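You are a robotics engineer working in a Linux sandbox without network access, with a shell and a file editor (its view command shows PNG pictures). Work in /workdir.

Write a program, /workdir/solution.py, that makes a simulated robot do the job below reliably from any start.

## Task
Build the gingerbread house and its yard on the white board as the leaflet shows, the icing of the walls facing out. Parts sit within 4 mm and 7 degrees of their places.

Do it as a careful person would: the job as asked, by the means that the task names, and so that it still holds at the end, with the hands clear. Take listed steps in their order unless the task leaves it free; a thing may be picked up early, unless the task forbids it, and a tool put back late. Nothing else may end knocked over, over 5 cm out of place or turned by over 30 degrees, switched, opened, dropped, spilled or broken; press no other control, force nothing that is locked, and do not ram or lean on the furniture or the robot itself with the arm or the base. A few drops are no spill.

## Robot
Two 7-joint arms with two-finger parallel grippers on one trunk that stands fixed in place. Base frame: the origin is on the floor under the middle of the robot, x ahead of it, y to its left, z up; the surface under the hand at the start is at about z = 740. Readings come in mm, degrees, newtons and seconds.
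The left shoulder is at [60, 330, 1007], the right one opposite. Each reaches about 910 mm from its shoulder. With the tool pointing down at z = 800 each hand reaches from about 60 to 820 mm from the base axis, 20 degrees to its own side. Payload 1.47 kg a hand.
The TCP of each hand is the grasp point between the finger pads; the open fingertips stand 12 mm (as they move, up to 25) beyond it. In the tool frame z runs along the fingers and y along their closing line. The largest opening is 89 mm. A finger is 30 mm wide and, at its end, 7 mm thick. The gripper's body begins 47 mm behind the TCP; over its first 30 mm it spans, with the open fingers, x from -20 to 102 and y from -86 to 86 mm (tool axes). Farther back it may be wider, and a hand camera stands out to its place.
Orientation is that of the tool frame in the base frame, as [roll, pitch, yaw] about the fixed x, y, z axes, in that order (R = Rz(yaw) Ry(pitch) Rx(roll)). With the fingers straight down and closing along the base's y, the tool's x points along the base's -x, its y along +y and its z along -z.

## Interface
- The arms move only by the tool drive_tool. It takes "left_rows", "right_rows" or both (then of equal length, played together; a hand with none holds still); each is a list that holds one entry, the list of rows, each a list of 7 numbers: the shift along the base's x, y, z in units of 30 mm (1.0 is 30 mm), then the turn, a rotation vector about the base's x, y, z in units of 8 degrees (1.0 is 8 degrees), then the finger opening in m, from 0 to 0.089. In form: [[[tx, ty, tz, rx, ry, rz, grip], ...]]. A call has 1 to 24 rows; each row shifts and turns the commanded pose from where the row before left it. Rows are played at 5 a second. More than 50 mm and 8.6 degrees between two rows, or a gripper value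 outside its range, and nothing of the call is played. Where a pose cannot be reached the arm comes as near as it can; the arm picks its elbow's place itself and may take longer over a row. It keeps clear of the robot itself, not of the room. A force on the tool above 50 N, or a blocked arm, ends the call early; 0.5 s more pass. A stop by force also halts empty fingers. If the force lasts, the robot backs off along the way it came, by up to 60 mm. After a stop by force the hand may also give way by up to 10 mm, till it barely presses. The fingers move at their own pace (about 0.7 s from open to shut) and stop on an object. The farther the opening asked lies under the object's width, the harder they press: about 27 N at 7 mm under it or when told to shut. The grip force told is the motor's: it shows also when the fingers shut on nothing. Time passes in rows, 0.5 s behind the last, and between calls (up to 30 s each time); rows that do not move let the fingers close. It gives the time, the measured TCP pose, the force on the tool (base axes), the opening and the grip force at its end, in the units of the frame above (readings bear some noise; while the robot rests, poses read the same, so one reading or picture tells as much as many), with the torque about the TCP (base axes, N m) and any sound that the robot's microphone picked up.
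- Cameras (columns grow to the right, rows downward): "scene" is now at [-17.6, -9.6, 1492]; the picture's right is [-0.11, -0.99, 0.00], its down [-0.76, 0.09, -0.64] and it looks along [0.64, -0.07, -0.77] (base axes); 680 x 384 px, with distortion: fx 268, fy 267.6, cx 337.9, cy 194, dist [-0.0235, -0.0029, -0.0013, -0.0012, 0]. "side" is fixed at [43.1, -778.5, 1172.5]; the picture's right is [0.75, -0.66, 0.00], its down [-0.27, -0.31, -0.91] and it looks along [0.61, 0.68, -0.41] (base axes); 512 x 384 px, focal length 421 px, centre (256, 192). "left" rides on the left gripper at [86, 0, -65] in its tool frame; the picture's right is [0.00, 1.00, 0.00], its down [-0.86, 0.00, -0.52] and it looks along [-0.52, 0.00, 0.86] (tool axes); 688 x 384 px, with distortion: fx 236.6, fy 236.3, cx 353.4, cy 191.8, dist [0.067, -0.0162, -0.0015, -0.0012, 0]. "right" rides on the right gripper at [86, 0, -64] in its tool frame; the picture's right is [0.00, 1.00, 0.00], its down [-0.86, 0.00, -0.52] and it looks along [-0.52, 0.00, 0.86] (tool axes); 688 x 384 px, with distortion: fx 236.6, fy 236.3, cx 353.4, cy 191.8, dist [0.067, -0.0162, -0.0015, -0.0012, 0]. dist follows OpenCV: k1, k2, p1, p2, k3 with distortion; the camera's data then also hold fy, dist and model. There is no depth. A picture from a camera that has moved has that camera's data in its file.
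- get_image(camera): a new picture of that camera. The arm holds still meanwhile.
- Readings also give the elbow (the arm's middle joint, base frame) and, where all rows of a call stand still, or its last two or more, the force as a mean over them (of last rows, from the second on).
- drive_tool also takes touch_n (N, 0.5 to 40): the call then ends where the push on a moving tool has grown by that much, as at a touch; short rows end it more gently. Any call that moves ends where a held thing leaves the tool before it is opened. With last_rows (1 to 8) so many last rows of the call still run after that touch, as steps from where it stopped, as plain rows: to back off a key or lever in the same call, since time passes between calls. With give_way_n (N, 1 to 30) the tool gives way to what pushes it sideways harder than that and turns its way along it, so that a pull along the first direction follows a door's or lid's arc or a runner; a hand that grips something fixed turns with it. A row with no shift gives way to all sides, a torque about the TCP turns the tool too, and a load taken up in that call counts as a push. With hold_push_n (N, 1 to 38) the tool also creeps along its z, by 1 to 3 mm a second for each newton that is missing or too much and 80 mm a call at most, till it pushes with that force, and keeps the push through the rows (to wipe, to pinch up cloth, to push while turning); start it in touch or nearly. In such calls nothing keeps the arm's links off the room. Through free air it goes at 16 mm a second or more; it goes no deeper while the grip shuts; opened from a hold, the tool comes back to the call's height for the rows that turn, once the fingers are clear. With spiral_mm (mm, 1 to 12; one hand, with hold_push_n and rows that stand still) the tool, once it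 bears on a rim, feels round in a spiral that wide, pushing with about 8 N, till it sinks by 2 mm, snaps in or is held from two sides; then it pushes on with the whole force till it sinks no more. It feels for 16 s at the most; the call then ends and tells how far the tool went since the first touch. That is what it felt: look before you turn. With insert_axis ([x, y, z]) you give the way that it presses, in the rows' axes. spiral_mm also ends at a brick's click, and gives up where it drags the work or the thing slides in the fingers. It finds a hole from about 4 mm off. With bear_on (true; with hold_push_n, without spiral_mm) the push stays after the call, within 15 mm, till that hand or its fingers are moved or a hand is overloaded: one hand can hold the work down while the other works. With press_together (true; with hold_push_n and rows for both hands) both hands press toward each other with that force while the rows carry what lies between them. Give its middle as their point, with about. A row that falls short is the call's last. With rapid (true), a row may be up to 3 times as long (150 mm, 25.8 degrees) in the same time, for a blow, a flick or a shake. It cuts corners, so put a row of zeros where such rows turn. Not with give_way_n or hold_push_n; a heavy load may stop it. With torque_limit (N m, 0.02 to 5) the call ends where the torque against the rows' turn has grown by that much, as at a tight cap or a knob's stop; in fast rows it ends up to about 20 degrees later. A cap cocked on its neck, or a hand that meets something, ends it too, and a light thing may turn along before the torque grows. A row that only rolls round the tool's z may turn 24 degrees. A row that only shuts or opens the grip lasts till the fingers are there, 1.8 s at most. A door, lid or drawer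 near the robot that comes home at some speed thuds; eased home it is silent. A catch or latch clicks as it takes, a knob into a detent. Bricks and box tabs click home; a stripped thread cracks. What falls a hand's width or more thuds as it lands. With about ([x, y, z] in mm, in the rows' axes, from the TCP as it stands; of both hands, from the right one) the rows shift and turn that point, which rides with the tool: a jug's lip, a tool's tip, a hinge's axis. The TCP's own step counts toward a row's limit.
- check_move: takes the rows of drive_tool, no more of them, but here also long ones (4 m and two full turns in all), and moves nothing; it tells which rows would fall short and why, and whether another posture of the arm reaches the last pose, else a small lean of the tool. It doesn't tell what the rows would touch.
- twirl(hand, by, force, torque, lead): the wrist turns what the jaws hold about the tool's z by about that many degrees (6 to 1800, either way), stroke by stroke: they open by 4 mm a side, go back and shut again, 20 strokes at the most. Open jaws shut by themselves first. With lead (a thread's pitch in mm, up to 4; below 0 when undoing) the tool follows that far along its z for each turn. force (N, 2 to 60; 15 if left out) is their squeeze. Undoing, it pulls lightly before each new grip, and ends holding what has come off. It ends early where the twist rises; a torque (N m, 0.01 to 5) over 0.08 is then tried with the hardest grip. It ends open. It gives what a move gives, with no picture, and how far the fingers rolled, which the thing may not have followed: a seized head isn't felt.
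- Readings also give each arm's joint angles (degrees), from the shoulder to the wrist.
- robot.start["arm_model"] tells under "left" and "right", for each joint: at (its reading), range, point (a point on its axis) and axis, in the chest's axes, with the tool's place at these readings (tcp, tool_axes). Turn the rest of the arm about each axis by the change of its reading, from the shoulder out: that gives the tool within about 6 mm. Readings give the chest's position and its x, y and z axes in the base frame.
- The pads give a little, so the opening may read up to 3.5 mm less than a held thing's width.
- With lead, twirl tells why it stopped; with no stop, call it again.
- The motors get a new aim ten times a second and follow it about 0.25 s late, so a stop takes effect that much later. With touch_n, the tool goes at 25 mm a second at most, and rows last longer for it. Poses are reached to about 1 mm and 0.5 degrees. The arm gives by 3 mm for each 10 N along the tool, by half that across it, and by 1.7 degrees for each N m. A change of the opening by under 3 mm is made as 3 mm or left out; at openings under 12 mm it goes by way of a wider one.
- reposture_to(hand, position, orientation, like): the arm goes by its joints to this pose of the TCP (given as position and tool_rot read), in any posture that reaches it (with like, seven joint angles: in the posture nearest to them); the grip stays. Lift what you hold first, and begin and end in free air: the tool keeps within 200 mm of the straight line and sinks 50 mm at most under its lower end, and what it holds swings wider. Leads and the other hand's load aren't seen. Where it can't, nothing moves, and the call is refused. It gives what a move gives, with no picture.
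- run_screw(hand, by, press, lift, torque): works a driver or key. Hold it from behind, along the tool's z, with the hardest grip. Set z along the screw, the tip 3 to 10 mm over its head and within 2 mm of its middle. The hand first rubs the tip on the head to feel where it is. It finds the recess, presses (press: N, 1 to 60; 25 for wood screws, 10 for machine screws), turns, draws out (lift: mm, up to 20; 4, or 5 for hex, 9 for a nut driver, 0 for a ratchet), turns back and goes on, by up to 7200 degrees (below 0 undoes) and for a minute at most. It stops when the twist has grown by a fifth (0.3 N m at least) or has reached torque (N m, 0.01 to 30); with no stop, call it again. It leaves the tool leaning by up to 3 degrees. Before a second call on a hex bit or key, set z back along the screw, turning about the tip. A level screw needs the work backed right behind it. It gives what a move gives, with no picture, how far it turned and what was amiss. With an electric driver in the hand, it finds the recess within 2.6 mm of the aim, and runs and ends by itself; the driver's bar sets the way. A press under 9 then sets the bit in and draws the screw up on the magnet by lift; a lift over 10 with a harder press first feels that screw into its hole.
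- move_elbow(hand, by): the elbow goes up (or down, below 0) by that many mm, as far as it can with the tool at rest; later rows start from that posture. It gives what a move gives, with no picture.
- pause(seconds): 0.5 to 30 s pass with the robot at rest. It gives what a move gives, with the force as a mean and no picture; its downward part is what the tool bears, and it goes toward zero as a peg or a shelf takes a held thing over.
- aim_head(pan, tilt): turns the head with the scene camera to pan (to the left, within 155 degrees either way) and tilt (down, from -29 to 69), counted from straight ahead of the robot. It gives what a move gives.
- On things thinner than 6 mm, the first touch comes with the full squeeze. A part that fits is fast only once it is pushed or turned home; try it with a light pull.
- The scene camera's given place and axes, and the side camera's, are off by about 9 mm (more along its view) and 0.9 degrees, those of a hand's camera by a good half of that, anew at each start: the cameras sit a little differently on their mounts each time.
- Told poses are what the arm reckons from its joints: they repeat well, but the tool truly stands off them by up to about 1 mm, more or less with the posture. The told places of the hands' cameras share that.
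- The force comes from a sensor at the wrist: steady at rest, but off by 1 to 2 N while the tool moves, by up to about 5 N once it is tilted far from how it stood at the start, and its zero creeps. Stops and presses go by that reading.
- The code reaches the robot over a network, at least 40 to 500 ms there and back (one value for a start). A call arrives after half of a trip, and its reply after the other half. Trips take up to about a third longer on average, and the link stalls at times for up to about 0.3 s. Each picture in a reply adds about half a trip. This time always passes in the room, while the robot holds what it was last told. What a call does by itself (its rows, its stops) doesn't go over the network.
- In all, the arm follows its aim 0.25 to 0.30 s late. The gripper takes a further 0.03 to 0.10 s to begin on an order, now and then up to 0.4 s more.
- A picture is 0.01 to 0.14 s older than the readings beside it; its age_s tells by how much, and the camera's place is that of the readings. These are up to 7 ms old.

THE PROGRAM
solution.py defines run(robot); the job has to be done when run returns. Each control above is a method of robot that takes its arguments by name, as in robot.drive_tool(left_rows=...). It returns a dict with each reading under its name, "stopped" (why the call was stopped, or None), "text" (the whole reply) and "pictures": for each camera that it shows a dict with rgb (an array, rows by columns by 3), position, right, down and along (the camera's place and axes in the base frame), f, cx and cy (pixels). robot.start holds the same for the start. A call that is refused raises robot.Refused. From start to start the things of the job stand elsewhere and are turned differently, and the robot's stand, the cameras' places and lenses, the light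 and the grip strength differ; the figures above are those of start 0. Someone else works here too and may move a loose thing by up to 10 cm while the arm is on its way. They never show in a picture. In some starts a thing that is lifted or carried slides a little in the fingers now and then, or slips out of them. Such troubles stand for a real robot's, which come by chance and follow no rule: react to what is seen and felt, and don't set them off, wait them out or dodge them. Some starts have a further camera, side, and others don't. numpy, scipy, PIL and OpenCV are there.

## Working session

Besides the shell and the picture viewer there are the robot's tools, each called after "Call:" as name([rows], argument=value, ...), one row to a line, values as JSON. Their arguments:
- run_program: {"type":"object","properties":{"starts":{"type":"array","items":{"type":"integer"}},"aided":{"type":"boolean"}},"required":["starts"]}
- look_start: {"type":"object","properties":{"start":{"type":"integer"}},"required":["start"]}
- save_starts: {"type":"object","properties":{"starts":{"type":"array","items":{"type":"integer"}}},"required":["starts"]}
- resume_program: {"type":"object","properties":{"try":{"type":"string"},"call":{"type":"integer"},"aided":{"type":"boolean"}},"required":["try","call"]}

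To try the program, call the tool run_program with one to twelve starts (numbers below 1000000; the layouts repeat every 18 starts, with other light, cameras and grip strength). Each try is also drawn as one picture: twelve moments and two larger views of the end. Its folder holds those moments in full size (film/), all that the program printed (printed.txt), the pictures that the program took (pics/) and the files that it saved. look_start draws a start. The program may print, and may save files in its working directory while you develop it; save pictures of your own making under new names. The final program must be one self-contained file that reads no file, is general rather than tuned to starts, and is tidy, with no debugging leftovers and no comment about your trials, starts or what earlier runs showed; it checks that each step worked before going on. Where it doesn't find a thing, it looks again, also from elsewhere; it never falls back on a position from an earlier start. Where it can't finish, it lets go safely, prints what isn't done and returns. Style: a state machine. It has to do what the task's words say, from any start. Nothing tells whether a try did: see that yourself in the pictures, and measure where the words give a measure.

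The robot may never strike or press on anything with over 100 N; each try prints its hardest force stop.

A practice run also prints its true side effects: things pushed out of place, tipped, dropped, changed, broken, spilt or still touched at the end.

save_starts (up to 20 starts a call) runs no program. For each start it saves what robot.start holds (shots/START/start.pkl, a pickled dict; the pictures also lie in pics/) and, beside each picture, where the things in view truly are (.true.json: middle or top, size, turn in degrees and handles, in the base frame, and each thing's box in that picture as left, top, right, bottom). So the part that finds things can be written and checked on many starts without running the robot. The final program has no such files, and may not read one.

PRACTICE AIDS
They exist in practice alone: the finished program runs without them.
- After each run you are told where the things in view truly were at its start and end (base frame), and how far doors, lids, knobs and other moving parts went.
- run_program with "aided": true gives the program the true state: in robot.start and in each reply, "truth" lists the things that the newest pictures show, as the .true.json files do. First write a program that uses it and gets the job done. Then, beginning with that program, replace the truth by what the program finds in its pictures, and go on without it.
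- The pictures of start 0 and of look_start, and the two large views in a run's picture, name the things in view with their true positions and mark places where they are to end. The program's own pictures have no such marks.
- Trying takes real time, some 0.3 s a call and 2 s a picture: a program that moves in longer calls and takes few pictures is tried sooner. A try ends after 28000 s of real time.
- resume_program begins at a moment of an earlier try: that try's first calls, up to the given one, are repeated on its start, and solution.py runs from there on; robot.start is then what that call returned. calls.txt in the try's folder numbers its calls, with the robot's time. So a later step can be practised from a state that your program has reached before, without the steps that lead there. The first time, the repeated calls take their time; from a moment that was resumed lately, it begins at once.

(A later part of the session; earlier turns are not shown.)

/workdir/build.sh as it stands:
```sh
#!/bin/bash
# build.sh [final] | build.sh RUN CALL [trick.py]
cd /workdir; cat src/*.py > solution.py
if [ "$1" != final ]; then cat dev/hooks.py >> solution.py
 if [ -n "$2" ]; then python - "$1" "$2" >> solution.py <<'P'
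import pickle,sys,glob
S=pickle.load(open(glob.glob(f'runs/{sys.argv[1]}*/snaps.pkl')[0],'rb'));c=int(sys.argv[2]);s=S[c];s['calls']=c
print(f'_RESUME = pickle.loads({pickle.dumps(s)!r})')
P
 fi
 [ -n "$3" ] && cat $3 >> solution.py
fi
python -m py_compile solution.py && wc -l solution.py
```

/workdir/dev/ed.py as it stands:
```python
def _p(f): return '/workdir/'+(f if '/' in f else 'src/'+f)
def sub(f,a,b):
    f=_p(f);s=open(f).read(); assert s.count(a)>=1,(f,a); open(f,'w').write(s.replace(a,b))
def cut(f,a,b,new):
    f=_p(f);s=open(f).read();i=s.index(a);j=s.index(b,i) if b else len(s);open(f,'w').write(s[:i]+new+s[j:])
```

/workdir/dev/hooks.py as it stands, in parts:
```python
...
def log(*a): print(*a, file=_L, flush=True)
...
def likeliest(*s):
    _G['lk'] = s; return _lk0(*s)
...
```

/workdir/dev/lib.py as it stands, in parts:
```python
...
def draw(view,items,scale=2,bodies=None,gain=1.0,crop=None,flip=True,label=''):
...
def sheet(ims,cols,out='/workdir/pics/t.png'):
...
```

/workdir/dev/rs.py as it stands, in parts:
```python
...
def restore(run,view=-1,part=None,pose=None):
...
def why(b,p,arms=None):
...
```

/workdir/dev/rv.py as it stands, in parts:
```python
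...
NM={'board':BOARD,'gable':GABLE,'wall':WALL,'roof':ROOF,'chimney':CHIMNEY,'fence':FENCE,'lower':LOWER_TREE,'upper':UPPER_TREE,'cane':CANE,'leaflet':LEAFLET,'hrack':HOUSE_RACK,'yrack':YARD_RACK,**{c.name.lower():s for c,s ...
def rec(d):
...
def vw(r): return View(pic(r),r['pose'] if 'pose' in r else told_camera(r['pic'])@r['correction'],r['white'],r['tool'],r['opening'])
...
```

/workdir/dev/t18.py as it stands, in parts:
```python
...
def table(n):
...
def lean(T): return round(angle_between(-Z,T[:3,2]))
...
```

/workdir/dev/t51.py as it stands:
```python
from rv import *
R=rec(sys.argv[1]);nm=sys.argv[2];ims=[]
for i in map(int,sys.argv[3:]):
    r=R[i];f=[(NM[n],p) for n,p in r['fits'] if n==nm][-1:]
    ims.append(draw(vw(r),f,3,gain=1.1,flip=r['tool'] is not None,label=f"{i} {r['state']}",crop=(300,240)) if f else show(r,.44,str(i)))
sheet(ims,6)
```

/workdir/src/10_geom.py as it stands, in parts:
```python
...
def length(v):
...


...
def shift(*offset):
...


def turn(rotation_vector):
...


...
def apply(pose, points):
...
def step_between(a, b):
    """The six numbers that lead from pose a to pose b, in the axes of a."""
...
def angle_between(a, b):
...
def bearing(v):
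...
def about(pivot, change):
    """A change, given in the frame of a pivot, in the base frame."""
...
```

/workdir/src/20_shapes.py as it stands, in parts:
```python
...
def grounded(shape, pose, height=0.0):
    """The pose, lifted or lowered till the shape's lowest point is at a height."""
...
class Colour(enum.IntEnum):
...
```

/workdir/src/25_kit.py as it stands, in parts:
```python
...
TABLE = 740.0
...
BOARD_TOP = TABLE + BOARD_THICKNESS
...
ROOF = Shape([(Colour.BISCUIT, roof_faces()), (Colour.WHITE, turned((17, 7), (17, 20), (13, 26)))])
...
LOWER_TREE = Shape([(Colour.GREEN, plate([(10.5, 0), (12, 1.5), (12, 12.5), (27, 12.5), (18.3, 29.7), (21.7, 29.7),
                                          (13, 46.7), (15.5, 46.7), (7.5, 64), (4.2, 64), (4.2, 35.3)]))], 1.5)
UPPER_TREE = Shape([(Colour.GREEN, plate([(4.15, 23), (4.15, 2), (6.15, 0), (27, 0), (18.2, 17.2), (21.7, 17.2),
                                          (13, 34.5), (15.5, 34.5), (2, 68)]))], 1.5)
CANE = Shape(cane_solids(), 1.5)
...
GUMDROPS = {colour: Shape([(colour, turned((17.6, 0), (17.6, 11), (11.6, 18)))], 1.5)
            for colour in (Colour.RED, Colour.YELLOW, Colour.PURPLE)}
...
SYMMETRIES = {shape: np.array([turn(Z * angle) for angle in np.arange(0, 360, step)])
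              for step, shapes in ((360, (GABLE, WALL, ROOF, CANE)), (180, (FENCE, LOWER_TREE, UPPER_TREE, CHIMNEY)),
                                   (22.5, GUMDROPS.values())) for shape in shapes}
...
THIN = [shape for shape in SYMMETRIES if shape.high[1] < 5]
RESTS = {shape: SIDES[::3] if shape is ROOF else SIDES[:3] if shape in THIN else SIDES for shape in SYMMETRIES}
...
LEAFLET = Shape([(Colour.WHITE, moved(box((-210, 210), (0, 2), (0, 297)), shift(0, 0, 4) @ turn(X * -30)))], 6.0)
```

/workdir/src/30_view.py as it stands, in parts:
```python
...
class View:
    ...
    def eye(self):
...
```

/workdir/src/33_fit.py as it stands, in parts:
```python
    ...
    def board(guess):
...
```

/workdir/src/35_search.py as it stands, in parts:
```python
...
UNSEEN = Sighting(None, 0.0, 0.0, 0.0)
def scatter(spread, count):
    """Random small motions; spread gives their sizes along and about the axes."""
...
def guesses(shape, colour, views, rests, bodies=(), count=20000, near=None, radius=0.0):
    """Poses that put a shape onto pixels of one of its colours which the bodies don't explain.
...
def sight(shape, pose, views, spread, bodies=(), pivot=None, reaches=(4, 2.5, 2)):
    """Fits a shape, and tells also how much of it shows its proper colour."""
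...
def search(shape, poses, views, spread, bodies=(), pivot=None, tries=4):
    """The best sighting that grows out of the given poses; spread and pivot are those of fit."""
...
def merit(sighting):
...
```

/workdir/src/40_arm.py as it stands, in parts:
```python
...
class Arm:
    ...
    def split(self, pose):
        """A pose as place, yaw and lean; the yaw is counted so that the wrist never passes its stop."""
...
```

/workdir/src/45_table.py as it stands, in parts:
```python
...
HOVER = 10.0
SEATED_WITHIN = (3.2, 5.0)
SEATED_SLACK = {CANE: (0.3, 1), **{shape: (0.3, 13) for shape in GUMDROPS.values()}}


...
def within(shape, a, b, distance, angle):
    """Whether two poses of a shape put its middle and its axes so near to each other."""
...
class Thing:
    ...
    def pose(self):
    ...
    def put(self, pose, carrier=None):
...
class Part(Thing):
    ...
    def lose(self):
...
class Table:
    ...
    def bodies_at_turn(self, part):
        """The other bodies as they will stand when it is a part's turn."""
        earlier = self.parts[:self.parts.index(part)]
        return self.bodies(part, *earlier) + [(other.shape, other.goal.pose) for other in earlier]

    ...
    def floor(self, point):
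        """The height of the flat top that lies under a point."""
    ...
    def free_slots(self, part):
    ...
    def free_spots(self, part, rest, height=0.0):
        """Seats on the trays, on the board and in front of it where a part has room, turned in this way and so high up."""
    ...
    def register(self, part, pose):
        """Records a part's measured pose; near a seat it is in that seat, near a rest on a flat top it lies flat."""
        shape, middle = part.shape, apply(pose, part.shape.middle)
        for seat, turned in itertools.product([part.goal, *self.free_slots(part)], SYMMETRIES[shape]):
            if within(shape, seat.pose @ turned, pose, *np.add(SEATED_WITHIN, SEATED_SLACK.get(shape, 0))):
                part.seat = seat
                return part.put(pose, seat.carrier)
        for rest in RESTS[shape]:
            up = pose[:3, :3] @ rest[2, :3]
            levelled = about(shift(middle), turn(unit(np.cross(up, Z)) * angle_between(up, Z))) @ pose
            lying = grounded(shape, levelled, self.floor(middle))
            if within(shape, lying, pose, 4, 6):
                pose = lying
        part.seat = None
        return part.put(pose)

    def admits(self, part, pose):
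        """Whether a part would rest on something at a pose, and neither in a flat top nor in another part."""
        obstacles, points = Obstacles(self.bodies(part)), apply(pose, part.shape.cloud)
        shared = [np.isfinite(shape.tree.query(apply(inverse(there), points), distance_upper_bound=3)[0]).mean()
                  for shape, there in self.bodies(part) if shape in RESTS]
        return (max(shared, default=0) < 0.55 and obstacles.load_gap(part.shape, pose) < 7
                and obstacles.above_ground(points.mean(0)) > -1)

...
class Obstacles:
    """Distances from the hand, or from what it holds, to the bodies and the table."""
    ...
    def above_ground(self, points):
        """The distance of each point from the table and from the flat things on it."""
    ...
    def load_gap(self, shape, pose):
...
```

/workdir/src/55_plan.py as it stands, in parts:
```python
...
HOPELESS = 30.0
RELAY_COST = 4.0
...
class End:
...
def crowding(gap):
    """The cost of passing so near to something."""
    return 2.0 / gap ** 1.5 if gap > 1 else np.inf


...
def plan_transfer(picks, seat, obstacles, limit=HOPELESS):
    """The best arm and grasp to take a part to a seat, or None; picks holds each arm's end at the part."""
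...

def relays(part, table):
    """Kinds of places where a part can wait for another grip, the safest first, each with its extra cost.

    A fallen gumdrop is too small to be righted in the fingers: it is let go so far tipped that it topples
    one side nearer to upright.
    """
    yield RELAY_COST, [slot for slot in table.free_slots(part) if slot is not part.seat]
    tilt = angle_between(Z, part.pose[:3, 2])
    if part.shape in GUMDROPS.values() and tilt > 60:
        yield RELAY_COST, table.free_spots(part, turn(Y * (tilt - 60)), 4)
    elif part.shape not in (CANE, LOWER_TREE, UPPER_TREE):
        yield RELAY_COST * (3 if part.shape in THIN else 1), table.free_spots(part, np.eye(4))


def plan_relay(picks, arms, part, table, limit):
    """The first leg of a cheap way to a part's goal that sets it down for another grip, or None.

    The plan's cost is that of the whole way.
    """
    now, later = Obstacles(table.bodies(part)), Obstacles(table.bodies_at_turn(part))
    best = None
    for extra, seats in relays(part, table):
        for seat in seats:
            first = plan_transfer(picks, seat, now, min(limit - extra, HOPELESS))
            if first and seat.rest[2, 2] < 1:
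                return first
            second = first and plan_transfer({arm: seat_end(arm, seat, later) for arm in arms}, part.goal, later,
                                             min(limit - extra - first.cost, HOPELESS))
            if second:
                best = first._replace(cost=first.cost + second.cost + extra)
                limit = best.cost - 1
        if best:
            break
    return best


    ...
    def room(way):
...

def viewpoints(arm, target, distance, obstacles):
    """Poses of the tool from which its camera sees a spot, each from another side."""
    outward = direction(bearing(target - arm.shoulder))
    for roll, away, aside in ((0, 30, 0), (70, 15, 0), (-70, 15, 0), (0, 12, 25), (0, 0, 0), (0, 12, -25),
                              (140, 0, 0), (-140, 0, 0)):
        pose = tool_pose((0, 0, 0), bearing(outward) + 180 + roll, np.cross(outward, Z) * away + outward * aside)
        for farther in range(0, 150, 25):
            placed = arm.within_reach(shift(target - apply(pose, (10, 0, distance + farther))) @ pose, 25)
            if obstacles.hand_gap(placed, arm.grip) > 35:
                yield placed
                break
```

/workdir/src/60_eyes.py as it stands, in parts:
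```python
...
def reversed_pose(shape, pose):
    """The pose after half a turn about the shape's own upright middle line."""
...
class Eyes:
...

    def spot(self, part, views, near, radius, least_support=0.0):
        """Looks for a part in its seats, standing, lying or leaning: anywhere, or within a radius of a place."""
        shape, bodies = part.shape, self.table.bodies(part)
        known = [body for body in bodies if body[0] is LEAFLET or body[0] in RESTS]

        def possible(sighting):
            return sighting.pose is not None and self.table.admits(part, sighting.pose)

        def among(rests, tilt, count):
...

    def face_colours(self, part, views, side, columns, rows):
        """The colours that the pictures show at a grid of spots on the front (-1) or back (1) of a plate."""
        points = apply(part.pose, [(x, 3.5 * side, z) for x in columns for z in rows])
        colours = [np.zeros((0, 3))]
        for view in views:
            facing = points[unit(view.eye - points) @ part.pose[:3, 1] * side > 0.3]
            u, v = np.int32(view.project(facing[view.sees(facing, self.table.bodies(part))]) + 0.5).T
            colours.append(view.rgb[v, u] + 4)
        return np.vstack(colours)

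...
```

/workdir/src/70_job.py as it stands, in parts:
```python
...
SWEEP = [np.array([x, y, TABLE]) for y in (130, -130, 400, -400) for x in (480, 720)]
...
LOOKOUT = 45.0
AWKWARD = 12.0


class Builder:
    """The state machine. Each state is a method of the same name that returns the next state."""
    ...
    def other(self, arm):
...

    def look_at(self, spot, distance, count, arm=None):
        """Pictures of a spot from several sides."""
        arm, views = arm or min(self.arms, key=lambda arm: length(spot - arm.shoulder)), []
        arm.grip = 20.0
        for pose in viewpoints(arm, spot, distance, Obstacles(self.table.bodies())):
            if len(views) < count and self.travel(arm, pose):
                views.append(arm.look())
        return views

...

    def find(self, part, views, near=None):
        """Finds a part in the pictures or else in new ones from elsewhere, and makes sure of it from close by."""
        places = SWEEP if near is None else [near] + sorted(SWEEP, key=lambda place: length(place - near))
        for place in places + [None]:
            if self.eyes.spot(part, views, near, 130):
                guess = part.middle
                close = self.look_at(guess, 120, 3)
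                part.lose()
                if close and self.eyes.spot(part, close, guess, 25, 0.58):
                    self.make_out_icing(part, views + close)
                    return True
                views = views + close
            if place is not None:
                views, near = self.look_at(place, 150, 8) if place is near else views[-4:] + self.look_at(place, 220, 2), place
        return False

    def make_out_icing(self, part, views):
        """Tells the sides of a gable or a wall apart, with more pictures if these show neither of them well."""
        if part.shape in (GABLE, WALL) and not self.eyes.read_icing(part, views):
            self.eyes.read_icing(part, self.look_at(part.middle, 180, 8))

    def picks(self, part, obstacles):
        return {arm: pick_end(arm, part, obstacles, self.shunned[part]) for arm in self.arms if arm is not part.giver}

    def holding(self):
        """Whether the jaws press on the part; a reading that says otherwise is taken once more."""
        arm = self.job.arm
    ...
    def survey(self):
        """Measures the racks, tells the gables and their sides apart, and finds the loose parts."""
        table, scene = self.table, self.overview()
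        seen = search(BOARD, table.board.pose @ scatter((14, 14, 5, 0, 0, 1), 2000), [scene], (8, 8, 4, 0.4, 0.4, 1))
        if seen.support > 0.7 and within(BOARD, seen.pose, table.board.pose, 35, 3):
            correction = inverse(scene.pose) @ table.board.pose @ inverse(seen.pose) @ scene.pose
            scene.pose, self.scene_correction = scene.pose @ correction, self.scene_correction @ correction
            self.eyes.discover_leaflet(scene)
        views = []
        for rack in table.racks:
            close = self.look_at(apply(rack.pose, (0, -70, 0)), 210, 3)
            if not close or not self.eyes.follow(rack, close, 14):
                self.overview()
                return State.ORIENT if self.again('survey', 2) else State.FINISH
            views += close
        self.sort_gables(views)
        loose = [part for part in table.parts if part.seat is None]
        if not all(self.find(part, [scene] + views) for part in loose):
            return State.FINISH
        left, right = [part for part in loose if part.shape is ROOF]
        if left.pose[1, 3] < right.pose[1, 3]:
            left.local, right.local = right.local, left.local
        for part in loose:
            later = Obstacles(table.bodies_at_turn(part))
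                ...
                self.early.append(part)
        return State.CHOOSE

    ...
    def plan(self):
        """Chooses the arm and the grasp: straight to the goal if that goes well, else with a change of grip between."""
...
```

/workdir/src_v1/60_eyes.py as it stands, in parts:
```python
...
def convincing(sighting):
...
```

```bash
cd /workdir && sed -n '/#426 PLAN/,/#476 PLAN/p' runs/024_start102/log.txt | cut -c1-150 | grep -v "search\|sight\|AIM\|INSERT\|reg"; sed -n '/#487 PLAN/,/#552 PLAN/p' runs/024_start105/log.txt | cut -c1-150 | grep -v "search\|sight\|AIM\|INSERT\|reg"; sed -n '/def cane_solids/,/^$/p' src/25_kit.py
```

```text
898s #426 PLAN right candy cane
    right cost 3.7 w7.8 to right candy cane grasp [10.   0.  76.4] [ 0.  0. -1.] cam [1. 0. 0.] cpu 0.5
898s #426 APPROACH 
    fit rack v[138] s0.77 c0.00 n478 [ 0.9  0.8  0.  -0.   0.   0.2] 
    seen cane v[138] s0.72 c0.36 n107 [ 0.1  0.  -0.  -0.2  0.2  0. ] err[ 2.4  0.1 -1.2] tilt 2/2
904s #428 GRASP 
      grip 0.0 -> 7.9 27.8 N F [0.1 0.  0.5]
    learn cane v[139] s0.70 c0.00 n152 [-1.2 -0.1  1.  -0.   1.   0. ] err[ 1.9  0.4 -0.5] tilt 3/2
914s #434 CARRY 
    meas cane v[140] s0.69 c0.00 n182 err[ 1.8  0.3 -0.1] tilt 3/2 | -0.10 [ 3.9 -0.   1.  -0.  -4.4 -0. ] 
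    fit board v[141] s0.69 c0.00 n307 [-0.2  0.8  0.1  0.  -0.   0.3] err[-0.5  1.   0.1] tilt 0/0
    meas cane v[142] s0.74 c0.45 n182 err[ 0.8  0.1 -0.7] tilt 3/2 | -0.07 [-0.8  0.  -2.5  0.   1.9  0. ] 
    fit board v[142] s0.81 c0.00 n360 [ 0.5 -0.5 -0.1  0.  -0.  -0.2] err[-0.1  0.5 -0.1] tilt 0/0
      push 3.5 [ 0.6  0.5  8.3 -0.2  0.   0.2] op 7.9 touch
      push 7 [ 0.3  0.7  8.6 -0.2  0.   0.2] op 7.9 touch
932s #445 SHOW 
    meas cane v[143, 144] s0.66 c0.52 n307 err[ 0.6  0.8 -0.7] tilt 3/2 | -0.07 [-0.5 -0.   0.1  0.   3.3 -0. ] 
    learn cane v[143] s0.67 c0.44 n185 [-0.5  0.   1.4  0.   0.8 -0. ] err[1.7 0.8 0.1] tilt 3/2
945s #450 CARRY 
    meas cane v[145] s0.65 c0.46 n183 err[1.7 0.8 0.2] tilt 3/2 | -0.04 [-2.9 -0.  -4.9 -0.   1.5 -0. ] 
    fit board v[146] s0.70 c0.00 n325 [-0.   0.3 -0.1  0.  -0.  -0.1] err[-0.1  0.9 -0.1] tilt 0/0
    meas cane v[147] s0.72 c0.46 n183 err[ 1.6  0.4 -0.1] tilt 3/2 | -0.21 [ 4.6 -0.  -2.4  0.  -6.6  0. ] 
    fit board v[147] s0.78 c0.00 n361 [ 0.3  0.   0.1  0.  -0.   0. ] err[0.2 0.9 0.1] tilt 0/0
      push 3.5 [ 0.4 -0.1  7.5 -0.  -0.2  0.2] op 7.9 touch
      push 7 [ 0.2  0.2  7.9 -0.  -0.1  0.2] op 7.9 touch
    meas cane v[148] s0.73 c0.44 n183 err[0.9 0.6 0.3] tilt 3/2 | -0.03 [-2.9 -0.  -3.7 -0.  -0.   0. ] 
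    fit board v[148] s0.81 c0.00 n363 [-0.2 -0.3  0.   0.   0.   0. ] err[0.  0.6 0. ] tilt 0/0
      push 3.5 [ 0.4  1.   8.3 -0.1 -0.1  0.2] op 7.9 touch
      push 7 [ 0.2  1.4  8.4 -0.  -0.1  0.2] op 7.9 touch
    meas cane v[149] s0.71 c0.46 n183 err[ 1.   0.7 -0.2] tilt 3/2 | -0.27 [ -0.9  -0.  -10.   -0.   14.7  -0. ] 
    fit board v[149] s0.82 c0.00 n361 [-0.2  0.1 -0.1  0.   0.  -0. ] err[-0.2  0.6 -0.1] tilt 0/0
      push 3.5 [ 0.1 -0.6  8.7  0.3 -0.1  0.1] op 7.9 touch
      push 7 [ 1.  -0.7  0.   0.3 -0.1  0.1] op 7.9 touch
981s #473 RELEASE 
      grip 19.8 -> 20.1 0.0 N F [0.3 0.  0.5]
985s #475 CHECK 
    fit board v[150] s0.76 c0.00 n352 [ 0.2  0.  -0.1  0.   0.  -0.2] err[ 0.1  0.6 -0.1] tilt 0/0
    meas cane v[150] s0.77 c0.64 n100 err[ 0.4  0.3 -0.8] tilt 4/4 | +0.05 [ 3.4 -0.8  4.   0.2  4.2  0.9] 
985s #476 PLAN red gumdrop
977s #487 PLAN right candy cane
    right cost 13.2 w7.8 to a rack grasp [ 6.6  0.  52.5] [ 0.2  0.  -1. ] cam [1.  0.  0.2] cpu 18.9
977s #487 APPROACH 
    fit rack v[150] s0.76 c0.00 n467 [-0.2  0.2  0.1 -0.   0.  -0.1] 
    seen cane v[150] s0.87 c0.53 n84 [-0.   0.   0.  -0.  -0.1  0.1] err[ 0.1 -0.4 -1.2] tilt 2/2
998s #489 GRASP 
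      grip 0.0 -> 8.0 27.8 N F [-0.9 -0.3  0.6]
    learn cane v[151] s0.70 c0.12 n143 [ 0.9 -0.1  2.5  0.   1.  -0. ] err[ 1.4 -1.1  1.3] tilt 4/2
1006s #493 CARRY 
    meas cane v[152] s0.71 c0.10 n173 err[ 1.1 -0.9  1.5] tilt 3/2 | -0.13 [ 0.8 -0.  -4.1  0.  -6.2  0. ] 
    fit rack v[153] s0.83 c0.00 n422 [-0.7 -0.6  0.  -0.  -0.  -0. ] 
    meas cane v[154] s0.71 c0.12 n173 err[ 1.5 -0.6  1.9] tilt 3/2 | -0.07 [-3.9 -0.  -9.3  0.  -4.6  0. ] 
    fit rack v[154] s0.74 c0.00 n372 [-0.1  0.1 -0.  -0.  -0.   0. ] 
      push 3.5 [-0.5 -0.4 10.6 -0.2  0.   0.1] op 8.0 touch
      push 7 [-0.3 -0.2 10.8 -0.2  0.   0.1] op 8.0 touch
1021s #505 SHOW 
    meas cane v[155, 156] s0.71 c0.51 n244 err[ 0.4 -0.8 -0.3] tilt 2/2 | -0.11 [ 1.7 -0.   0.  -0.   3.8 -0. ] 
    learn cane v[155] s0.73 c0.49 n175 [ 0.8 -0.1  2.1 -0.   0.7  0. ] err[ 1.4 -0.7  0.8] tilt 3/2
1033s #510 CARRY 
    meas cane v[157] s0.73 c0.50 n173 err[ 1.5 -0.7  0.9] tilt 3/2 | -0.21 [ 1.2  0.  -2.9  0.   5.3  0. ] 
    fit rack v[158] s0.83 c0.00 n423 [-0.2 -0.   0.  -0.  -0.   0. ] 
    meas cane v[159] s0.70 c0.12 n173 err[ 1.3 -0.4  1.6] tilt 3/2 | -0.07 [-2.   0.  -6.2 -0.  -4.1 -0. ] 
    fit rack v[159] s0.76 c0.00 n373 [ 0.2 -0.1 -0.  -0.  -0.  -0. ] 
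      push 3.5 [-0.3 -0.3 10.5  0.   0.   0.2] op 8.0 touch
      push 7 [-0.2 -0.1 10.7  0.   0.  -0.3] op 8.0 touch
    meas cane v[160] s0.70 c0.12 n173 err[ 1.5 -1.1  0.7] tilt 3/2 | -0.07 [-1.3  0.  -5.2 -0.  -4.  -0. ] 
    fit rack v[160] s0.76 c0.00 n372 [-0.2 -0.  -0.  -0.   0.   0. ] 
      push 3.5 [ 0.7  0.1 11.5 -0.   0.   0.2] op 8.0 touch
      push 7 [ 0.8  0.4 11.7 -0.2  0.   0.2] op 8.0 touch
    meas cane v[161] s0.71 c0.12 n173 err[ 1.9 -0.9  1.6] tilt 3/2 | -0.07 [ 4.2 -0.   2.8 -0.  -2.3 -0. ] 
    fit rack v[161] s0.78 c0.00 n376 [ 0.2 -0.2  0.  -0.  -0.  -0.1] 
      push 3.5 [-0.2 -0.5 10.6 -0.2  0.1 -0.2] op 8.0 touch
      push 7 [-0.4 -0.5  9.9 -0.2  0.1 -0.2] op 8.0 touch
    meas cane v[162] s0.70 c0.12 n173 err[ 1.6 -1.3  1.7] tilt 3/2 | -0.06 [-0.1  0.  -3.6 -0.  -3.7 -0. ] 
    fit rack v[162] s0.74 c0.00 n371 [ 0.2  0.3 -0.  -0.  -0.   0.1] 
      push 3.5 [ 2.9 -0.  13.4 -0.2  0.1  0.2] op 8.0 touch
      push 7 [ 3.1  0.1 13.3 -0.2 -0.1  0.2] op 8.0 touch
    meas cane v[163] s0.70 c0.12 n173 err[ 2.  -0.4  1.6] tilt 3/2 | -0.06 [-1.   0.  -4.7 -0.  -3.7 -0. ] 
    fit rack v[163] s0.75 c0.00 n372 [-0.7 -0.1 -0.  -0.  -0.  -0. ] 
      push 3.5 [-2.5  0.6 12.  -0.1 -0.1 -0.2] op 8.0 touch
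      push 7 [-0.6 -0.9  0.2 -0.4 -0.6 -0.4] op 8.0 touch
1085s #549 RELEASE 
      grip 19.8 -> 19.6 0.1 N F [-0.4 -0.1  0. ]
1089s #551 CHECK 
    fit rack v[164] s0.83 c0.00 n448 [ 0.3 -0.2  0.  -0.  -0.   0.1] 
    meas cane v[164] s0.84 c0.53 n84 err[ 0.2 -0.8 -1.3] tilt 2/3 | -0.01 [-0.8 -0.3  1.5 -0.9  2.7 -1. ] 
1089s #552 PLAN right candy cane
def cane_solids():
    """The shaft stands on the origin and the hook points along x."""
    spine = [shift(0, 0, 58.5 - 5.6 * i) for i in range(10, 0, -1)]
    spine += [shift(10, 0, 58.5) @ turn(Y * angle) @ shift(-10, 0, 0) for angle in range(0, 181, 30)]
    foot, *rings = [level(circle(0, 0, 4.5, 10), 0)] + [apply(pose, level(circle(0, 0, 7.8, 10), 0)) for pose in spine]
    stripes = [bands(*pair) for pair in zip(rings, rings[1:])]
    return [(Colour.RED_STRIPE, [[rings[-1]]] + sum(stripes[1::2], [])),
            (Colour.WHITE_STRIPE, [[foot[::-1]]] + bands(foot, rings[0]) + sum(stripes[::2], []))]
```

```bash
cd /workdir && sed -n '/#102 PLAN/,+2p;/#427 PLAN/,/#485 PLAN/p' runs/024_start99/log.txt | cut -c1-150 | grep -v "search\|sight\|fit " | head -40; grep -n "calibrate\|pads" runs/024_start102/log.txt | cut -c1-200;  grep -h "move failed" runs/024_*/log.txt runs/022_*/log.txt -B1 | grep -v "STOP" | grep -A1 "survey\|search\|sight\|fit" | grep "move failed" | cut -c1-170
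```

```text
274s #102 PLAN red gumdrop
274s #102 PLAN door gable
    left cost 1.2 w7.0 to door gable grasp [ 0.   0.  75.9] [ 0.  0. -1.] cam [1. 0. 0.] cpu 0.6
856s #427 PLAN red gumdrop
    left cost 7.5 w17.6 to a free spot grasp [23.9  0.   6.2] [-0.9  0.  -0.5] cam [ 0.5  0.  -0.9] cpu 10.7
856s #427 APPROACH 
    meas red v[133] s0.40 c0.03 n50  | +0.17 [-11.6   4.5   3.9  -1.3  -4.5   1.5] TAKEN 
877s #431 SEEK red gumdrop
      reg red gumdrop None [ 608.1 -619.7  749. ] [0.0, -0.0, 1.0]
      reg red gumdrop None [ 608.3 -619.2  749. ] [-0.0, 0.0, 1.0]
1056s #485 PLAN red gumdrop
7:    calibrate 6 [-0.8  0.2 -5.6  0.4 -0.5 -0.7] [1.7 1.  1.8 2.7 1.8 1.4] err[-0.3  0.3  0.1] tilt 0/0
8:    pads -0.06
9:    calibrate 6 [-2.9 -2.2 -8.1  0.1  0.  -0.4] [1.5 2.4 3.3 2.5 7.3 2.4] err[-0.4  1.  -0. ] tilt 0/0
16:    calibrate 6 [-0.6 -0.8 -5.9  0.4 -0.5 -0.7] [1.7 2.  2.2 2.  1.4 1.7] err[0.1 0.9 0. ] tilt 0/0
17:    pads -0.06
18:    calibrate 6 [-3.4 -2.7 -8.2  0.2 -0.  -0.3] [1.7 2.  2.3 2.1 1.2 2.1] err[-0.4  0.9  0. ] tilt 0/0
19:    pads 0.07
```

```bash
cd /workdir/dev && cat > t53.py <<'E'
import re,glob,collections
D=collections.defaultdict(list)
for d in sorted(glob.glob('/workdir/runs/02[0-4]_*/log.txt')):
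    cur=None;L=[]
    def flush():
        if cur and len(cur[1].split(','))==3 and L:
            s,c,n=max(L,key=lambda x:(x[0]+.5*min(x[1],.75))*x[2]/(x[2]+12));D[cur[0]].append((round((s+.5*min(c,.75))*n/(n+12),2),s,c,d[-11:-8].strip('t'),cur[1].split(',')[0]))
    for l in open(d):
        m=re.match(r'\s+(search|sight) (\w+) v\[(.*?)\] s([\d.]+) c([\d.]+) n(\d+)',l)
        if m and m[2] not in('rack','board','leaflet'):
            if (m[2],m[3])!=cur: flush();cur=(m[2],m[3]);L=[]
            L.append((float(m[4]),float(m[5]),int(m[6])))
    flush()
for k,v in D.items(): print(k,len(v),' '.join(f"{a}({s},{c})@{r}/{i}" for a,s,c,r,i in sorted(v)[:9]))
E
python t53.py; python t51.py 024_start99 red 27 28 29 30 31 32 133
```

```text
roof 36 0.65(0.31,0.72)@74/374 1.11(0.76,0.73)@99/24 1.12(0.77,0.73)@99/21 1.13(0.77,0.75)@87/24 1.13(0.77,0.76)@101/21 1.13(0.77,0.76)@79/90 1.13(0.81,0.68)@74/21 1.14(0.78,0.76)@105/24 1.14(0.78,0.76)@92/24
chimney 16 1.06(0.71,0.88)@74/27 1.06(0.71,0.98)@100/27 1.07(0.72,0.87)@102/40 1.07(0.72,0.9)@96/27 1.09(0.74,0.89)@79/27 1.09(0.74,0.94)@91/27 1.11(0.76,0.88)@97/27 1.11(0.76,0.91)@95/27 1.12(0.77,0.91)@73/27
red 22 0.58(0.58,0.15)@100/229 0.74(0.65,0.35)@99/34 0.79(0.55,0.58)@100/209 0.79(0.57,0.53)@100/224 0.98(0.83,0.47)@100/181 0.99(0.73,0.64)@96/38 0.99(0.78,0.59)@74/30 0.99(0.78,0.6)@100/30 1.0(0.77,0.58)@101/30
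yellow 21 0.99(0.68,0.79)@74/33 1.0(0.69,0.91)@105/197 1.0(0.69,0.94)@101/33 1.02(0.73,0.79)@92/33 1.03(0.72,0.81)@95/167 1.04(0.76,0.74)@96/41 1.04(0.76,0.81)@95/33 1.05(0.77,0.93)@100/33 1.05(0.77,0.93)@100/45
purple 16 1.04(0.73,0.93)@97/36 1.05(0.77,0.92)@100/36 1.06(0.75,0.92)@101/36 1.07(0.76,0.93)@74/36 1.08(0.77,0.91)@96/44 1.12(0.81,0.91)@92/36 1.12(0.81,0.92)@102/49 1.12(0.81,0.95)@95/36 1.13(0.82,0.95)@98/36
gable 7 0.64(0.34,0.63)@87/45 0.72(0.36,0.83)@87/34 0.72(0.92,0.04)@87/29 0.98(0.62,0.85)@92/52 1.14(0.78,0.81)@73/51 1.18(0.82,0.83)@87/51 1.2(0.85,0.84)@87/4
wall 4 1.14(0.8,0.91)@97/70 1.15(0.82,0.72)@74/57 1.17(0.82,0.93)@74/85 1.17(0.84,0.97)@74/76
fence 4 0.59(0.44,0.33)@97/144 0.73(0.5,0.5)@97/117 1.09(0.81,0.6)@79/111 1.12(0.84,0.6)@79/131
lower 2 1.03(0.68,0.92)@79/165 1.03(0.69,0.95)@79/151
upper 2 1.13(0.78,0.85)@95/114 1.15(0.8,0.89)@79/180
cane 7 0.62(0.41,0.45)@79/228 0.75(0.56,0.41)@79/235 0.83(0.6,0.5)@100/191 0.88(0.74,0.32)@98/144 1.03(0.68,0.83)@79/253 1.08(0.74,0.73)@100/202 1.11(0.75,0.76)@79/243
```

```bash
cd /workdir/dev && cat > t54.py <<'E'
from rv import *
R=rec('024_start100');ids=[209,210,211];views=[vw(R[i]) for i in ids];sh=GUMDROPS[Colour.RED]
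bodies=[(NM[n],p) for n,p in R[209]['bodies'] if n!='red']
res=[]
for k in range(60):
    p=shift(436,-13,764)@scatter((1.5,1.5,1.5,0,0,0),1)[0]@turn(Z*np.random.uniform(-25,25))@turn(Y*np.random.uniform(50,130))@shift(-sh.middle)
    s=sight(sh,p,views,(3,3,3,15,15,15),bodies,None,(4,3,2.5,2));res.append(s)
res.sort(key=lambda s:-merit(s))
for s in res[:5]: print(np.round(s[1:],2),apply(s.pose,sh.middle),s.pose[:3,2])
sheet([draw(v,[(sh,res[0].pose)],6,crop=(300,260)) for v in views],3)
print(len(sh.edge),sh.crease.mean())
E
python t54.py; sed -n '/def outline/,/return/p' ../src/30_view.py; sed -n '/^def turned/,/^$/p' ../src/20_shapes.py;  sed -n '/^class Shape/,/def distance/p' ../src/20_shapes.py
```

```text
[  0.87   0.54 137.29] [435.69 -12.56 759.93] [0.73 0.68 0.03]
[  0.83   0.55 150.25] [436.11 -12.22 759.93] [0.73 0.64 0.23]
[  0.82   0.55 163.54] [435.56 -12.77 760.12] [0.72 0.69 0.08]
[  0.83   0.54 142.36] [436.06 -12.26 759.97] [0.73 0.64 0.24]
[  0.82   0.55 140.17] [435.84 -12.57 759.91] [0.75 0.65 0.13]
288 0.2222222222222222
    def outline(self, shape, pose, bodies):
        """Indices of the edge samples of a shape that should show."""
        towards = unit(apply(inverse(pose), self.eye) - shape.edge)
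        a, b = (towards * shape.normal_a).sum(1), (towards * shape.normal_b).sum(1)
        shown = np.flatnonzero((a * b < 0) | (shape.crease & (np.minimum(a, b) > 0.08)))
        return shown[self.sees(apply(pose, shape.edge[shown]), [(shape, pose), *bodies])]
def turned(*profile):
    """A round solid from pairs of diameter and height."""
    return loft(*[level(circle(0, 0, diameter), z) for diameter, z in profile])

class Shape:
    """Solids as samples: along the edges for fitting, over the faces for colour and clearance."""

    def __init__(self, solids, spacing=2.0, bevelled=False):
        self.solids, self.spacing = solids, spacing
        edges, skin, triangles, open_edges = [], [], [], {}
        for colour, faces in solids:
            for face in faces:
                normal = loop_normal(face[0])
                skin += [(point, normal, colour) for point in self._spread(face, normal, 2 * spacing)]
                for loop in face:
                    triangles += [(loop[0], a, b, normal) for a, b in zip(loop[1:], loop[2:])]
                    for a, b in zip(loop, np.roll(loop, -1, 0)):
                        key = tuple((a + b).round(3))
                        if key in open_edges:
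                            other_normal, other_colour = open_edges.pop(key)
                            count = max(1, round(length(b - a) / spacing))
                            edges += [(a + (b - a) * (i + 0.5) / count, unit(b - a), normal, other_normal,
                                       colour != other_colour) for i in range(count)]
                        else:
                            open_edges[key] = normal, colour
        self.edge, self.along, self.normal_a, self.normal_b, painted = map(np.array, zip(*edges))
        self.skin, self.skin_normal, self.skin_colour = map(np.array, zip(*skin))
        self.triangles = np.array(triangles)
        bend = (self.normal_a * self.normal_b).sum(1)
        self.crease = painted | (bend < 0.8)
        if bevelled:
            self.crease &= (bend < 0.5) | (np.maximum(self.normal_a, self.normal_b)[:, 2] < 0.99)
        self.cloud = np.vstack([self.skin, self.edge[self.crease][::2]])
        self.low, self.high = self.triangles[:, :3].min((0, 1)), self.triangles[:, :3].max((0, 1))
        self.middle = (self.low + self.high) / 2
        self.radius = length(self.high - self.low) / 2

    @staticmethod
    def _spread(face, normal, spacing):
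        across = unit(face[0][1] - face[0][0])
        axes = np.array([across, np.cross(normal, across)])
        flat = [((loop - face[0][0]) @ axes.T).astype(np.float32) for loop in face]
        lines = []
        for low, high in zip(flat[0].min(0), flat[0].max(0)):
            count = max(1, round(float(high - low) / spacing))
            lines.append(low + (high - low) * (np.arange(count) + 0.5) / count)
        return [face[0][0] + np.array(spot) @ axes for spot in itertools.product(*lines)
                if sum(cv2.pointPolygonTest(loop, spot, False) > 0 for loop in flat) == 1]

    def tree(self):
        return cKDTree(self.cloud)

    def distance(self, points):
```

View /workdir/pics/t.png

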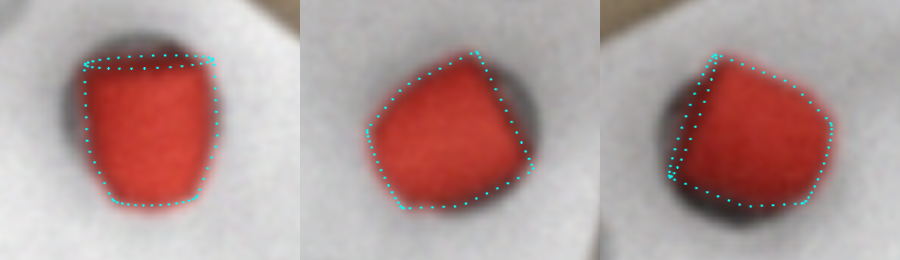

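```bash
cd /workdir/dev && python - <<'E'
from ed import *
cut('60_eyes.py','    def spot(','    def face_colours','''    def spot(self, part, views, near, radius, fallen):
        """The best sighting of a part in its seats or standing, and if it has fallen also lying or leaning.

        It is sought anywhere, or within a radius of the place near.
        """
        shape, bodies = part.shape, self.table.bodies(part)
        known = [body for body in bodies if body[0] is LEAFLET or body[0] in RESTS]

        def possible(sighting):
            return convincing(sighting) and self.table.admits(part, sighting.pose)

        def among(rests, tilt, count):
            rests = [grounded(shape, rest, height) for rest in rests for height in (TABLE + 2, BOARD_TOP + 1)]
            poses = guesses(shape, shape.skin_colour[0], views, rests, known, count, near, radius)
            return search(shape, poses, views, (4, 4, 2 + tilt / 3, tilt, tilt, 6), bodies)

        seats = [seat.pose for seat in (part.goal, *self.table.free_slots(part))
                 if near is None or length((seat.pose[:3, 3] - near)[:2]) < radius + shape.radius]
        upright = [sight(shape, pose, views, (1, 1, 1, 1, 1, 1), bodies) for pose in seats]
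        upright, others = upright + [among(RESTS[shape][:1], 0.3, 12000)], []
        if fallen:
            wobbles = scatter((0, 0, 0, 25, 25, 0), 90)
            leaning = [wobble @ rest for wobble, rest in zip(wobbles, itertools.cycle(RESTS[shape]))]
            askew = [pose @ about(shift(shape.middle), scatter((5, 5, 8, 10, 10, 8), 4000)) for pose in seats]
            others += [among(RESTS[shape], 0.5, 25000), among(leaning, 6, 40000)]
            others += [search(shape, np.vstack(askew), views, (3, 3, 3, 4, 4, 4), bodies)] if askew else []
        best = max(upright + others, key=merit)
        if fallen and shape in GUMDROPS.values() and best.pose is not None:
            middle = apply(best.pose, shape.middle)
            tumbled = shift(middle[:2], self.table.floor(middle) + 7) @ scatter((0, 0, 0, 1e3, 1e3, 1e3), 70)
            others.append(max(UNSEEN, *filter(possible, (sight(shape, pose, views, (3, 3, 3, 15, 15, 15), bodies, None, (4, 3, 2.5, 2))
                                                         for pose in tumbled @ shift(-shape.middle))), key=merit))
        found = likeliest(max([UNSEEN, *filter(possible, upright)], key=merit), *filter(possible, others))
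        if shape is ROOF and found.pose is not None:
            found = max(found, sight(shape, reversed_pose(shape, found.pose), views, (3, 3, 2, 1, 1, 3), bodies), key=merit)
        return found

''')
cut('70_job.py','    def find(','    def make_out_icing','''    def find(self, part, views, near=None):
        """Finds a part in the pictures or else in new ones from elsewhere, and makes sure of it from close by.

        near is where it may have fallen; without it, the part is taken to stand upright.
        """
        fallen, best, shown = near is not None, UNSEEN, []
        places = [near] + sorted(SWEEP, key=lambda place: length(place - near)) if fallen else SWEEP
        for place in places + [None]:
            guess = self.eyes.spot(part, views, near, 130, fallen).pose
            if guess is not None:
                part.put(guess)
                middle, close = part.middle, self.look_at(part.middle, 120, 3, slant=15)
                found = self.eyes.spot(part, close, middle, 25, fallen) if close else UNSEEN
                part.lose()
                views = views + close
                if merit(found) > merit(best):
                    best, shown = found, views
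            if merit(best) > CERTAIN or place is None:
                break
            views, near = self.look_at(place, 150, 8) if place is near else views[-4:] + self.look_at(place, 220, 2), place
        if merit(best) > LIKELY:
            self.table.register(part, best.pose)
            self.make_out_icing(part, shown)
        return part.pose is not None

''')
sub('70_job.py','AWKWARD = 12.0\n','AWKWARD = 12.0\n# The merits of a close sighting that end a search at once, and that will do when it has found nothing better.\nCERTAIN, LIKELY = 0.85, 0.72\n')
sub('70_job.py','def look_at(self, spot, distance, count, arm=None):','def look_at(self, spot, distance, count, arm=None, slant=0):')
sub('70_job.py','viewpoints(arm, spot, distance, Obstacles(self.table.bodies()))','viewpoints(arm, spot, distance, slant, Obstacles(self.table.bodies()))')
sub('70_job.py','if not all(self.find(part, [scene] + views) for part in loose):','if not all(self.find(part, [scene] + views) or self.find(part, [scene], table.board.middle) for part in loose):')
sub('55_plan.py','''def viewpoints(arm, target, distance, obstacles):
    """Poses of the tool from which its camera sees a spot, each from another side."""''','''def viewpoints(arm, target, distance, slant, obstacles):
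    """Poses of the tool from which its camera sees a spot, each from another side; slant lowers the side views."""''')
sub('55_plan.py','''outward * aside)
        for farther''','''outward * aside)
        pose = pose @ turn(Y * -slant * (roll != 0))
        for farther''')
sub('55_plan.py','''    return 2.0 / gap ** 1.5 if gap > 1 else np.inf''','''    return 2.0 / gap ** 1.5 if gap > 0.25 else np.inf''')
sub('45_table.py','[(other.shape, other.goal.pose) for other in earlier]','[(other.shape, (other if other.done else other.goal).pose) for other in earlier]')
sub('45_table.py','''SEATED_WITHIN = (3.2, 5.0)
SEATED_SLACK = {CANE: (0.3, 1), **{shape: (0.3, 13) for shape in GUMDROPS.values()}}
''','''# By how much a part may seem to be shifted, tilted and turned in a seat; a cane can't tilt far in its hole.
SEATED_WITHIN = {**{shape: (3.2, 5, 5) for shape in SYMMETRIES}, CANE: (3.5, 10, 6),
                 **{shape: (3.5, 18, 18) for shape in GUMDROPS.values()}}
''')
sub('45_table.py','''            if within(shape, seat.pose @ turned, pose, *np.add(SEATED_WITHIN, SEATED_SLACK.get(shape, 0))):
''','''            step = step_between(seat.pose @ turned @ shift(shape.middle), pose @ shift(shape.middle))
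            if all(np.less((length(step[:3]), length(step[3:5]), abs(step[5])), SEATED_WITHIN[shape])):
''')
sub('45_table.py','''        return (max(shared, default=0) < 0.55 and obstacles.load_gap(part.shape, pose) < 7
                and obstacles.above_ground(points.mean(0)) > -1)''','''        return (max(shared, default=0) < 0.55 and obstacles.load_gap(part.shape, pose) < 7
                and obstacles.above_ground(points.mean(0)) > -1 and points[:, 2].min() > TABLE - 4)''')
E
grep -n "def step_between" -A5 ../src/10_geom.py; cat > t55.py <<'E'
from rs import *
b=restore('024_start100',608);part=b.table.parts[15];b.part=part;ob=Obstacles(b.table.bodies(part))
arm=b.arms[1]
for p in viewpoints(arm,np.array([450,-100,760.]),120,15,ob):
    e=apply(p,(86,0,-65))-(450,-100,760);print(round(angle_between(e,Z)),end=' ')
why(b,part);picks=b.picks(part,ob)
t=time.time();seats=b.table.free_spots(part,turn(Y*30),4);print(len(seats),time.time()-t)
for s in seats[:8]:
    t=time.time();f=plan_transfer(picks,s,ob);print(s.pose[:3,3],round(bearing(s.pose[:3,0])),f and round(f.cost,1),round(time.time()-t,1))
R=rec('024_start100')
for ids,k,nr in (([209,210,211],15,(436,-13,760)),([33,34,35],16,(408,-553,750)),([45,46,47],16,(408,-553,750))):
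    part=b.table.parts[k];part.lose();t=time.time();f=b.eyes.spot(part,[vw(R[i]) for i in ids],np.array(nr,float),25,True);print(f[1:],apply(f.pose,part.shape.middle),f.pose[:3,2],time.time()-t)
E
python t55.py
```

```text
66:def step_between(a, b):
67-    """The six numbers that lead from pose a to pose b, in the axes of a."""
68-    between = inverse(a) @ b
69-    return np.r_[between[:3, 3], rotation_of(between)]
70-
71-
8 35 33 26 20 26 37 35 left 17.6 n 8488 reach 5968 ground 1092 free 116 [(np.float64(3.0), 10), (np.float64(3.1), 10), (np.float64(3.1), 10)]
right 17.6 n 8488 reach 5100 ground 578 free 168 [(np.float64(2.9), 10), (np.float64(2.9), 10), (np.float64(3.0), 10)]
48 0.7053027153015137
[456.33 274.02 745.07] -97 None 2.0
[456.33 274.02 745.07] -7 None 2.0
[456.33 274.02 745.07] 83 None 2.5
[456.33 274.02 745.07] 173 None 1.2
[464.41 343.55 745.07] -97 None 1.9
[464.41 343.55 745.07] -7 None 1.5
[464.41 343.55 745.07] 83 None 2.3
[464.41 343.55 745.07] 173 None 1.1
(0.8825006872211425, 0.4949477601259482, 136.8076846691594) [435.73 -12.62 759.98] [0.69 0.72 0.05] 11.956668376922607
(0.6652419846751065, 0.9532903572387857, 193.44130112453863) [ 407.9  -553.12  748.66] [ 0.   -0.01  1.  ] 9.74166989326477
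(0.6549510444683224, 0.941437908496732, 194.2785064607407) [ 408.06 -553.33  749.24] [-0.    0.01  1.  ] 10.178471565246582
```

```bash
cd /workdir/dev && python - <<'E'
from ed import *
cut('55_plan.py','def relays(','def plan_relay','''def relays(part, table):
    """Kinds of places where a part can wait for another grip, the safest first, each with its extra cost.

    A fallen gumdrop is too small to be righted in the fingers: it is let go so far tipped that it topples
    one side nearer to upright. The last resort for a fallen part is to lay it, as it is, where it has more room.
    """
    def nearest(seats):
        return sorted(seats, key=lambda seat: length(seat.pose[:3, 3] - part.middle))[:16]

    yield RELAY_COST, [slot for slot in table.free_slots(part) if slot is not part.seat]
    tilt = angle_between(Z, part.pose[:3, 2])
    if part.shape in GUMDROPS.values() and tilt > 50:
        yield RELAY_COST, nearest(table.free_spots(part, turn(Y * max(tilt - 60, 5)), 4))
    elif part.shape not in (CANE, LOWER_TREE, UPPER_TREE):
        yield RELAY_COST * (3 if part.shape in THIN else 1), table.free_spots(part, np.eye(4))
    if tilt > 50:
        rests = [rest for rest in RESTS[part.shape] if rest[2, 2] < 0.5]
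        yield HOPELESS, nearest(table.free_spots(part, max(rests, key=lambda rest: rest[2, :3] @ part.pose[2, :3])))


''')
E
cat > t55.py <<'E'
from rs import *
b=restore('024_start100',608);part=b.table.parts[15];b.part=part
for _ in range(3):
    t=time.time();st=b.plan();j=b.job;print(st,j.cost,j.arm.side,j.seat.name,j.seat.pose[:3,3],j.seat.rest[2,:3],lean(part.pose@j.pick_turn@j.grasp),lean(j.seat.pose@j.place_turn@j.grasp),time.time()-t)
    b.table.register(part,j.seat.pose@j.place_turn)
    if j.seat.rest[2,2]>.5: break
E
python t55.py
```

```text
State.APPROACH 6.6174089946833075 left a free spot [466.47 -44.72 757.67] [1. 0. 0.] 10 10 68.28082180023193
State.APPROACH 6.927581329018624 left a free spot [466.47 -44.72 757.67] [1. 0. 0.] 0 0 63.38424873352051
State.APPROACH 6.927581329018624 left a free spot [466.47 -44.72 757.67] [1. 0. 0.] 0 0 63.81511855125427
```

```bash
cd /workdir/dev && python - <<'E'
from ed import *
sub('55_plan.py','''    def nearest(seats):
        return sorted(seats, key=lambda seat: length(seat.pose[:3, 3] - part.middle))[:16]

''','''    def on_trays(rest, height=0.0):
        seats = [seat for seat in table.free_spots(part, rest, height) if seat.carrier in table.trays]
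        return sorted(seats, key=lambda seat: length(seat.pose[:3, 3] - part.middle))[:16]

''')
sub('55_plan.py','nearest(table.free_spots(part, turn(Y * max(tilt - 60, 5)), 4))','on_trays(turn(Y * max(tilt - 60, 5)), 4)')
sub('55_plan.py','nearest(table.free_spots(part, max(rests, key=lambda rest: rest[2, :3] @ part.pose[2, :3])))','on_trays(max(rests, key=lambda rest: rest[2, :3] @ part.pose[2, :3]))')
E
python t55.py
```

```text
State.APPROACH 5.748476551876797 right a free spot [492.96 199.29 745.06] [1. 0. 0.] 10 10 44.571369886398315
State.APPROACH 7.627997485507925 left a free spot [492.96 199.29 745.06] [-0.5   0.    0.87] 10 50 9.494990110397339
```

```bash
cd /workdir && ./build.sh 024_start100 608
```

```text
2356 solution.py
```

Call:
resume_program(try="024_start100", call=608, aided=true)

```text
start 100: the program ran to its end; ended at 2621 s after 651 calls; force stops 0; side effects: none; picture: runs/025_start100/film.png
truly, at the start (base frame, mm): snow board middle [529.0, -42.0, 749.0], turned -87.0 degrees; window gable middle [674.0, 311.0, 802.0], turned -97.0 degrees; door gable middle [659.0, 188.0, 802.0], turned -97.0 degrees; gingerbread wall middle [627.0, 317.0, 783.0], turned -97.0 degrees; gingerbread roof middle [501.0, 332.0, 758.0], turned -97.0 degrees; tree lower half middle [565.0, -295.0, 781.0], turned -90.0 degrees; tree upper half middle [610.0, -295.0, 783.0], turned -90.0 degrees; biscuit fence middle [520.0, -295.0, 769.0], turned -90.0 degrees; candy cane middle [596.0, -227.0, 782.0], turned 0.0 degrees; gingerbread wall middle [612.0, 194.0, 783.0], turned -97.0 degrees; gingerbread roof middle [481.0, 236.0, 758.0], turned 91.0 degrees; tree lower half middle [565.0, -375.0, 781.0], turned -90.0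 degrees; tree upper half middle [610.0, -375.0, 783.0], turned -90.0 degrees; biscuit fence middle [520.0, -375.0, 769.0], turned -90.0 degrees; candy cane middle [596.0, -443.0, 782.0], turned 0.0 degrees; biscuit chimney middle [818.0, -329.0, 762.0], turned -159.0 degrees
truly, at the end (base frame, mm): snow board middle [529.0, -42.0, 749.0], turned -87.0 degrees; window gable middle [614.0, -37.0, 800.0], turned 93.0 degrees; door gable middle [524.0, -42.0, 800.0], turned -87.0 degrees; gingerbread wall middle [566.0, 6.0, 781.0], turned -177.0 degrees; gingerbread roof middle [566.0, 2.0, 842.0], turned 93.0 degrees; tree lower half middle [452.0, 46.0, 779.0], turned -87.0 degrees; tree upper half middle [453.0, 46.0, 793.0], turned -177.0 degrees; biscuit fence middle [563.0, 70.0, 768.0], turned -177.0 degrees; candy cane middle [481.0, -1.0, 782.0], turned 94.0 degrees; gingerbread wall middle [571.0, -86.0, 781.0], turned 3.0 degrees; gingerbread roof middle [572.0, -80.0, 842.0], turned -87.0 degrees; tree lower half middle [461.0, -138.0, 779.0], turned 93.0 degrees; tree upper half middle [461.0, -137.0, 793.0], turned 3.0 degrees; biscuit fence middle [574.0, -149.0, 768.0], turned 3.0 degrees; candy cane middle [484.0, -89.0, 782.0], turned -87.0 degrees; biscuit chimney middle [569.0, -39.0, 875.0], turned -87.0 degrees
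The house and its yard are built.
```

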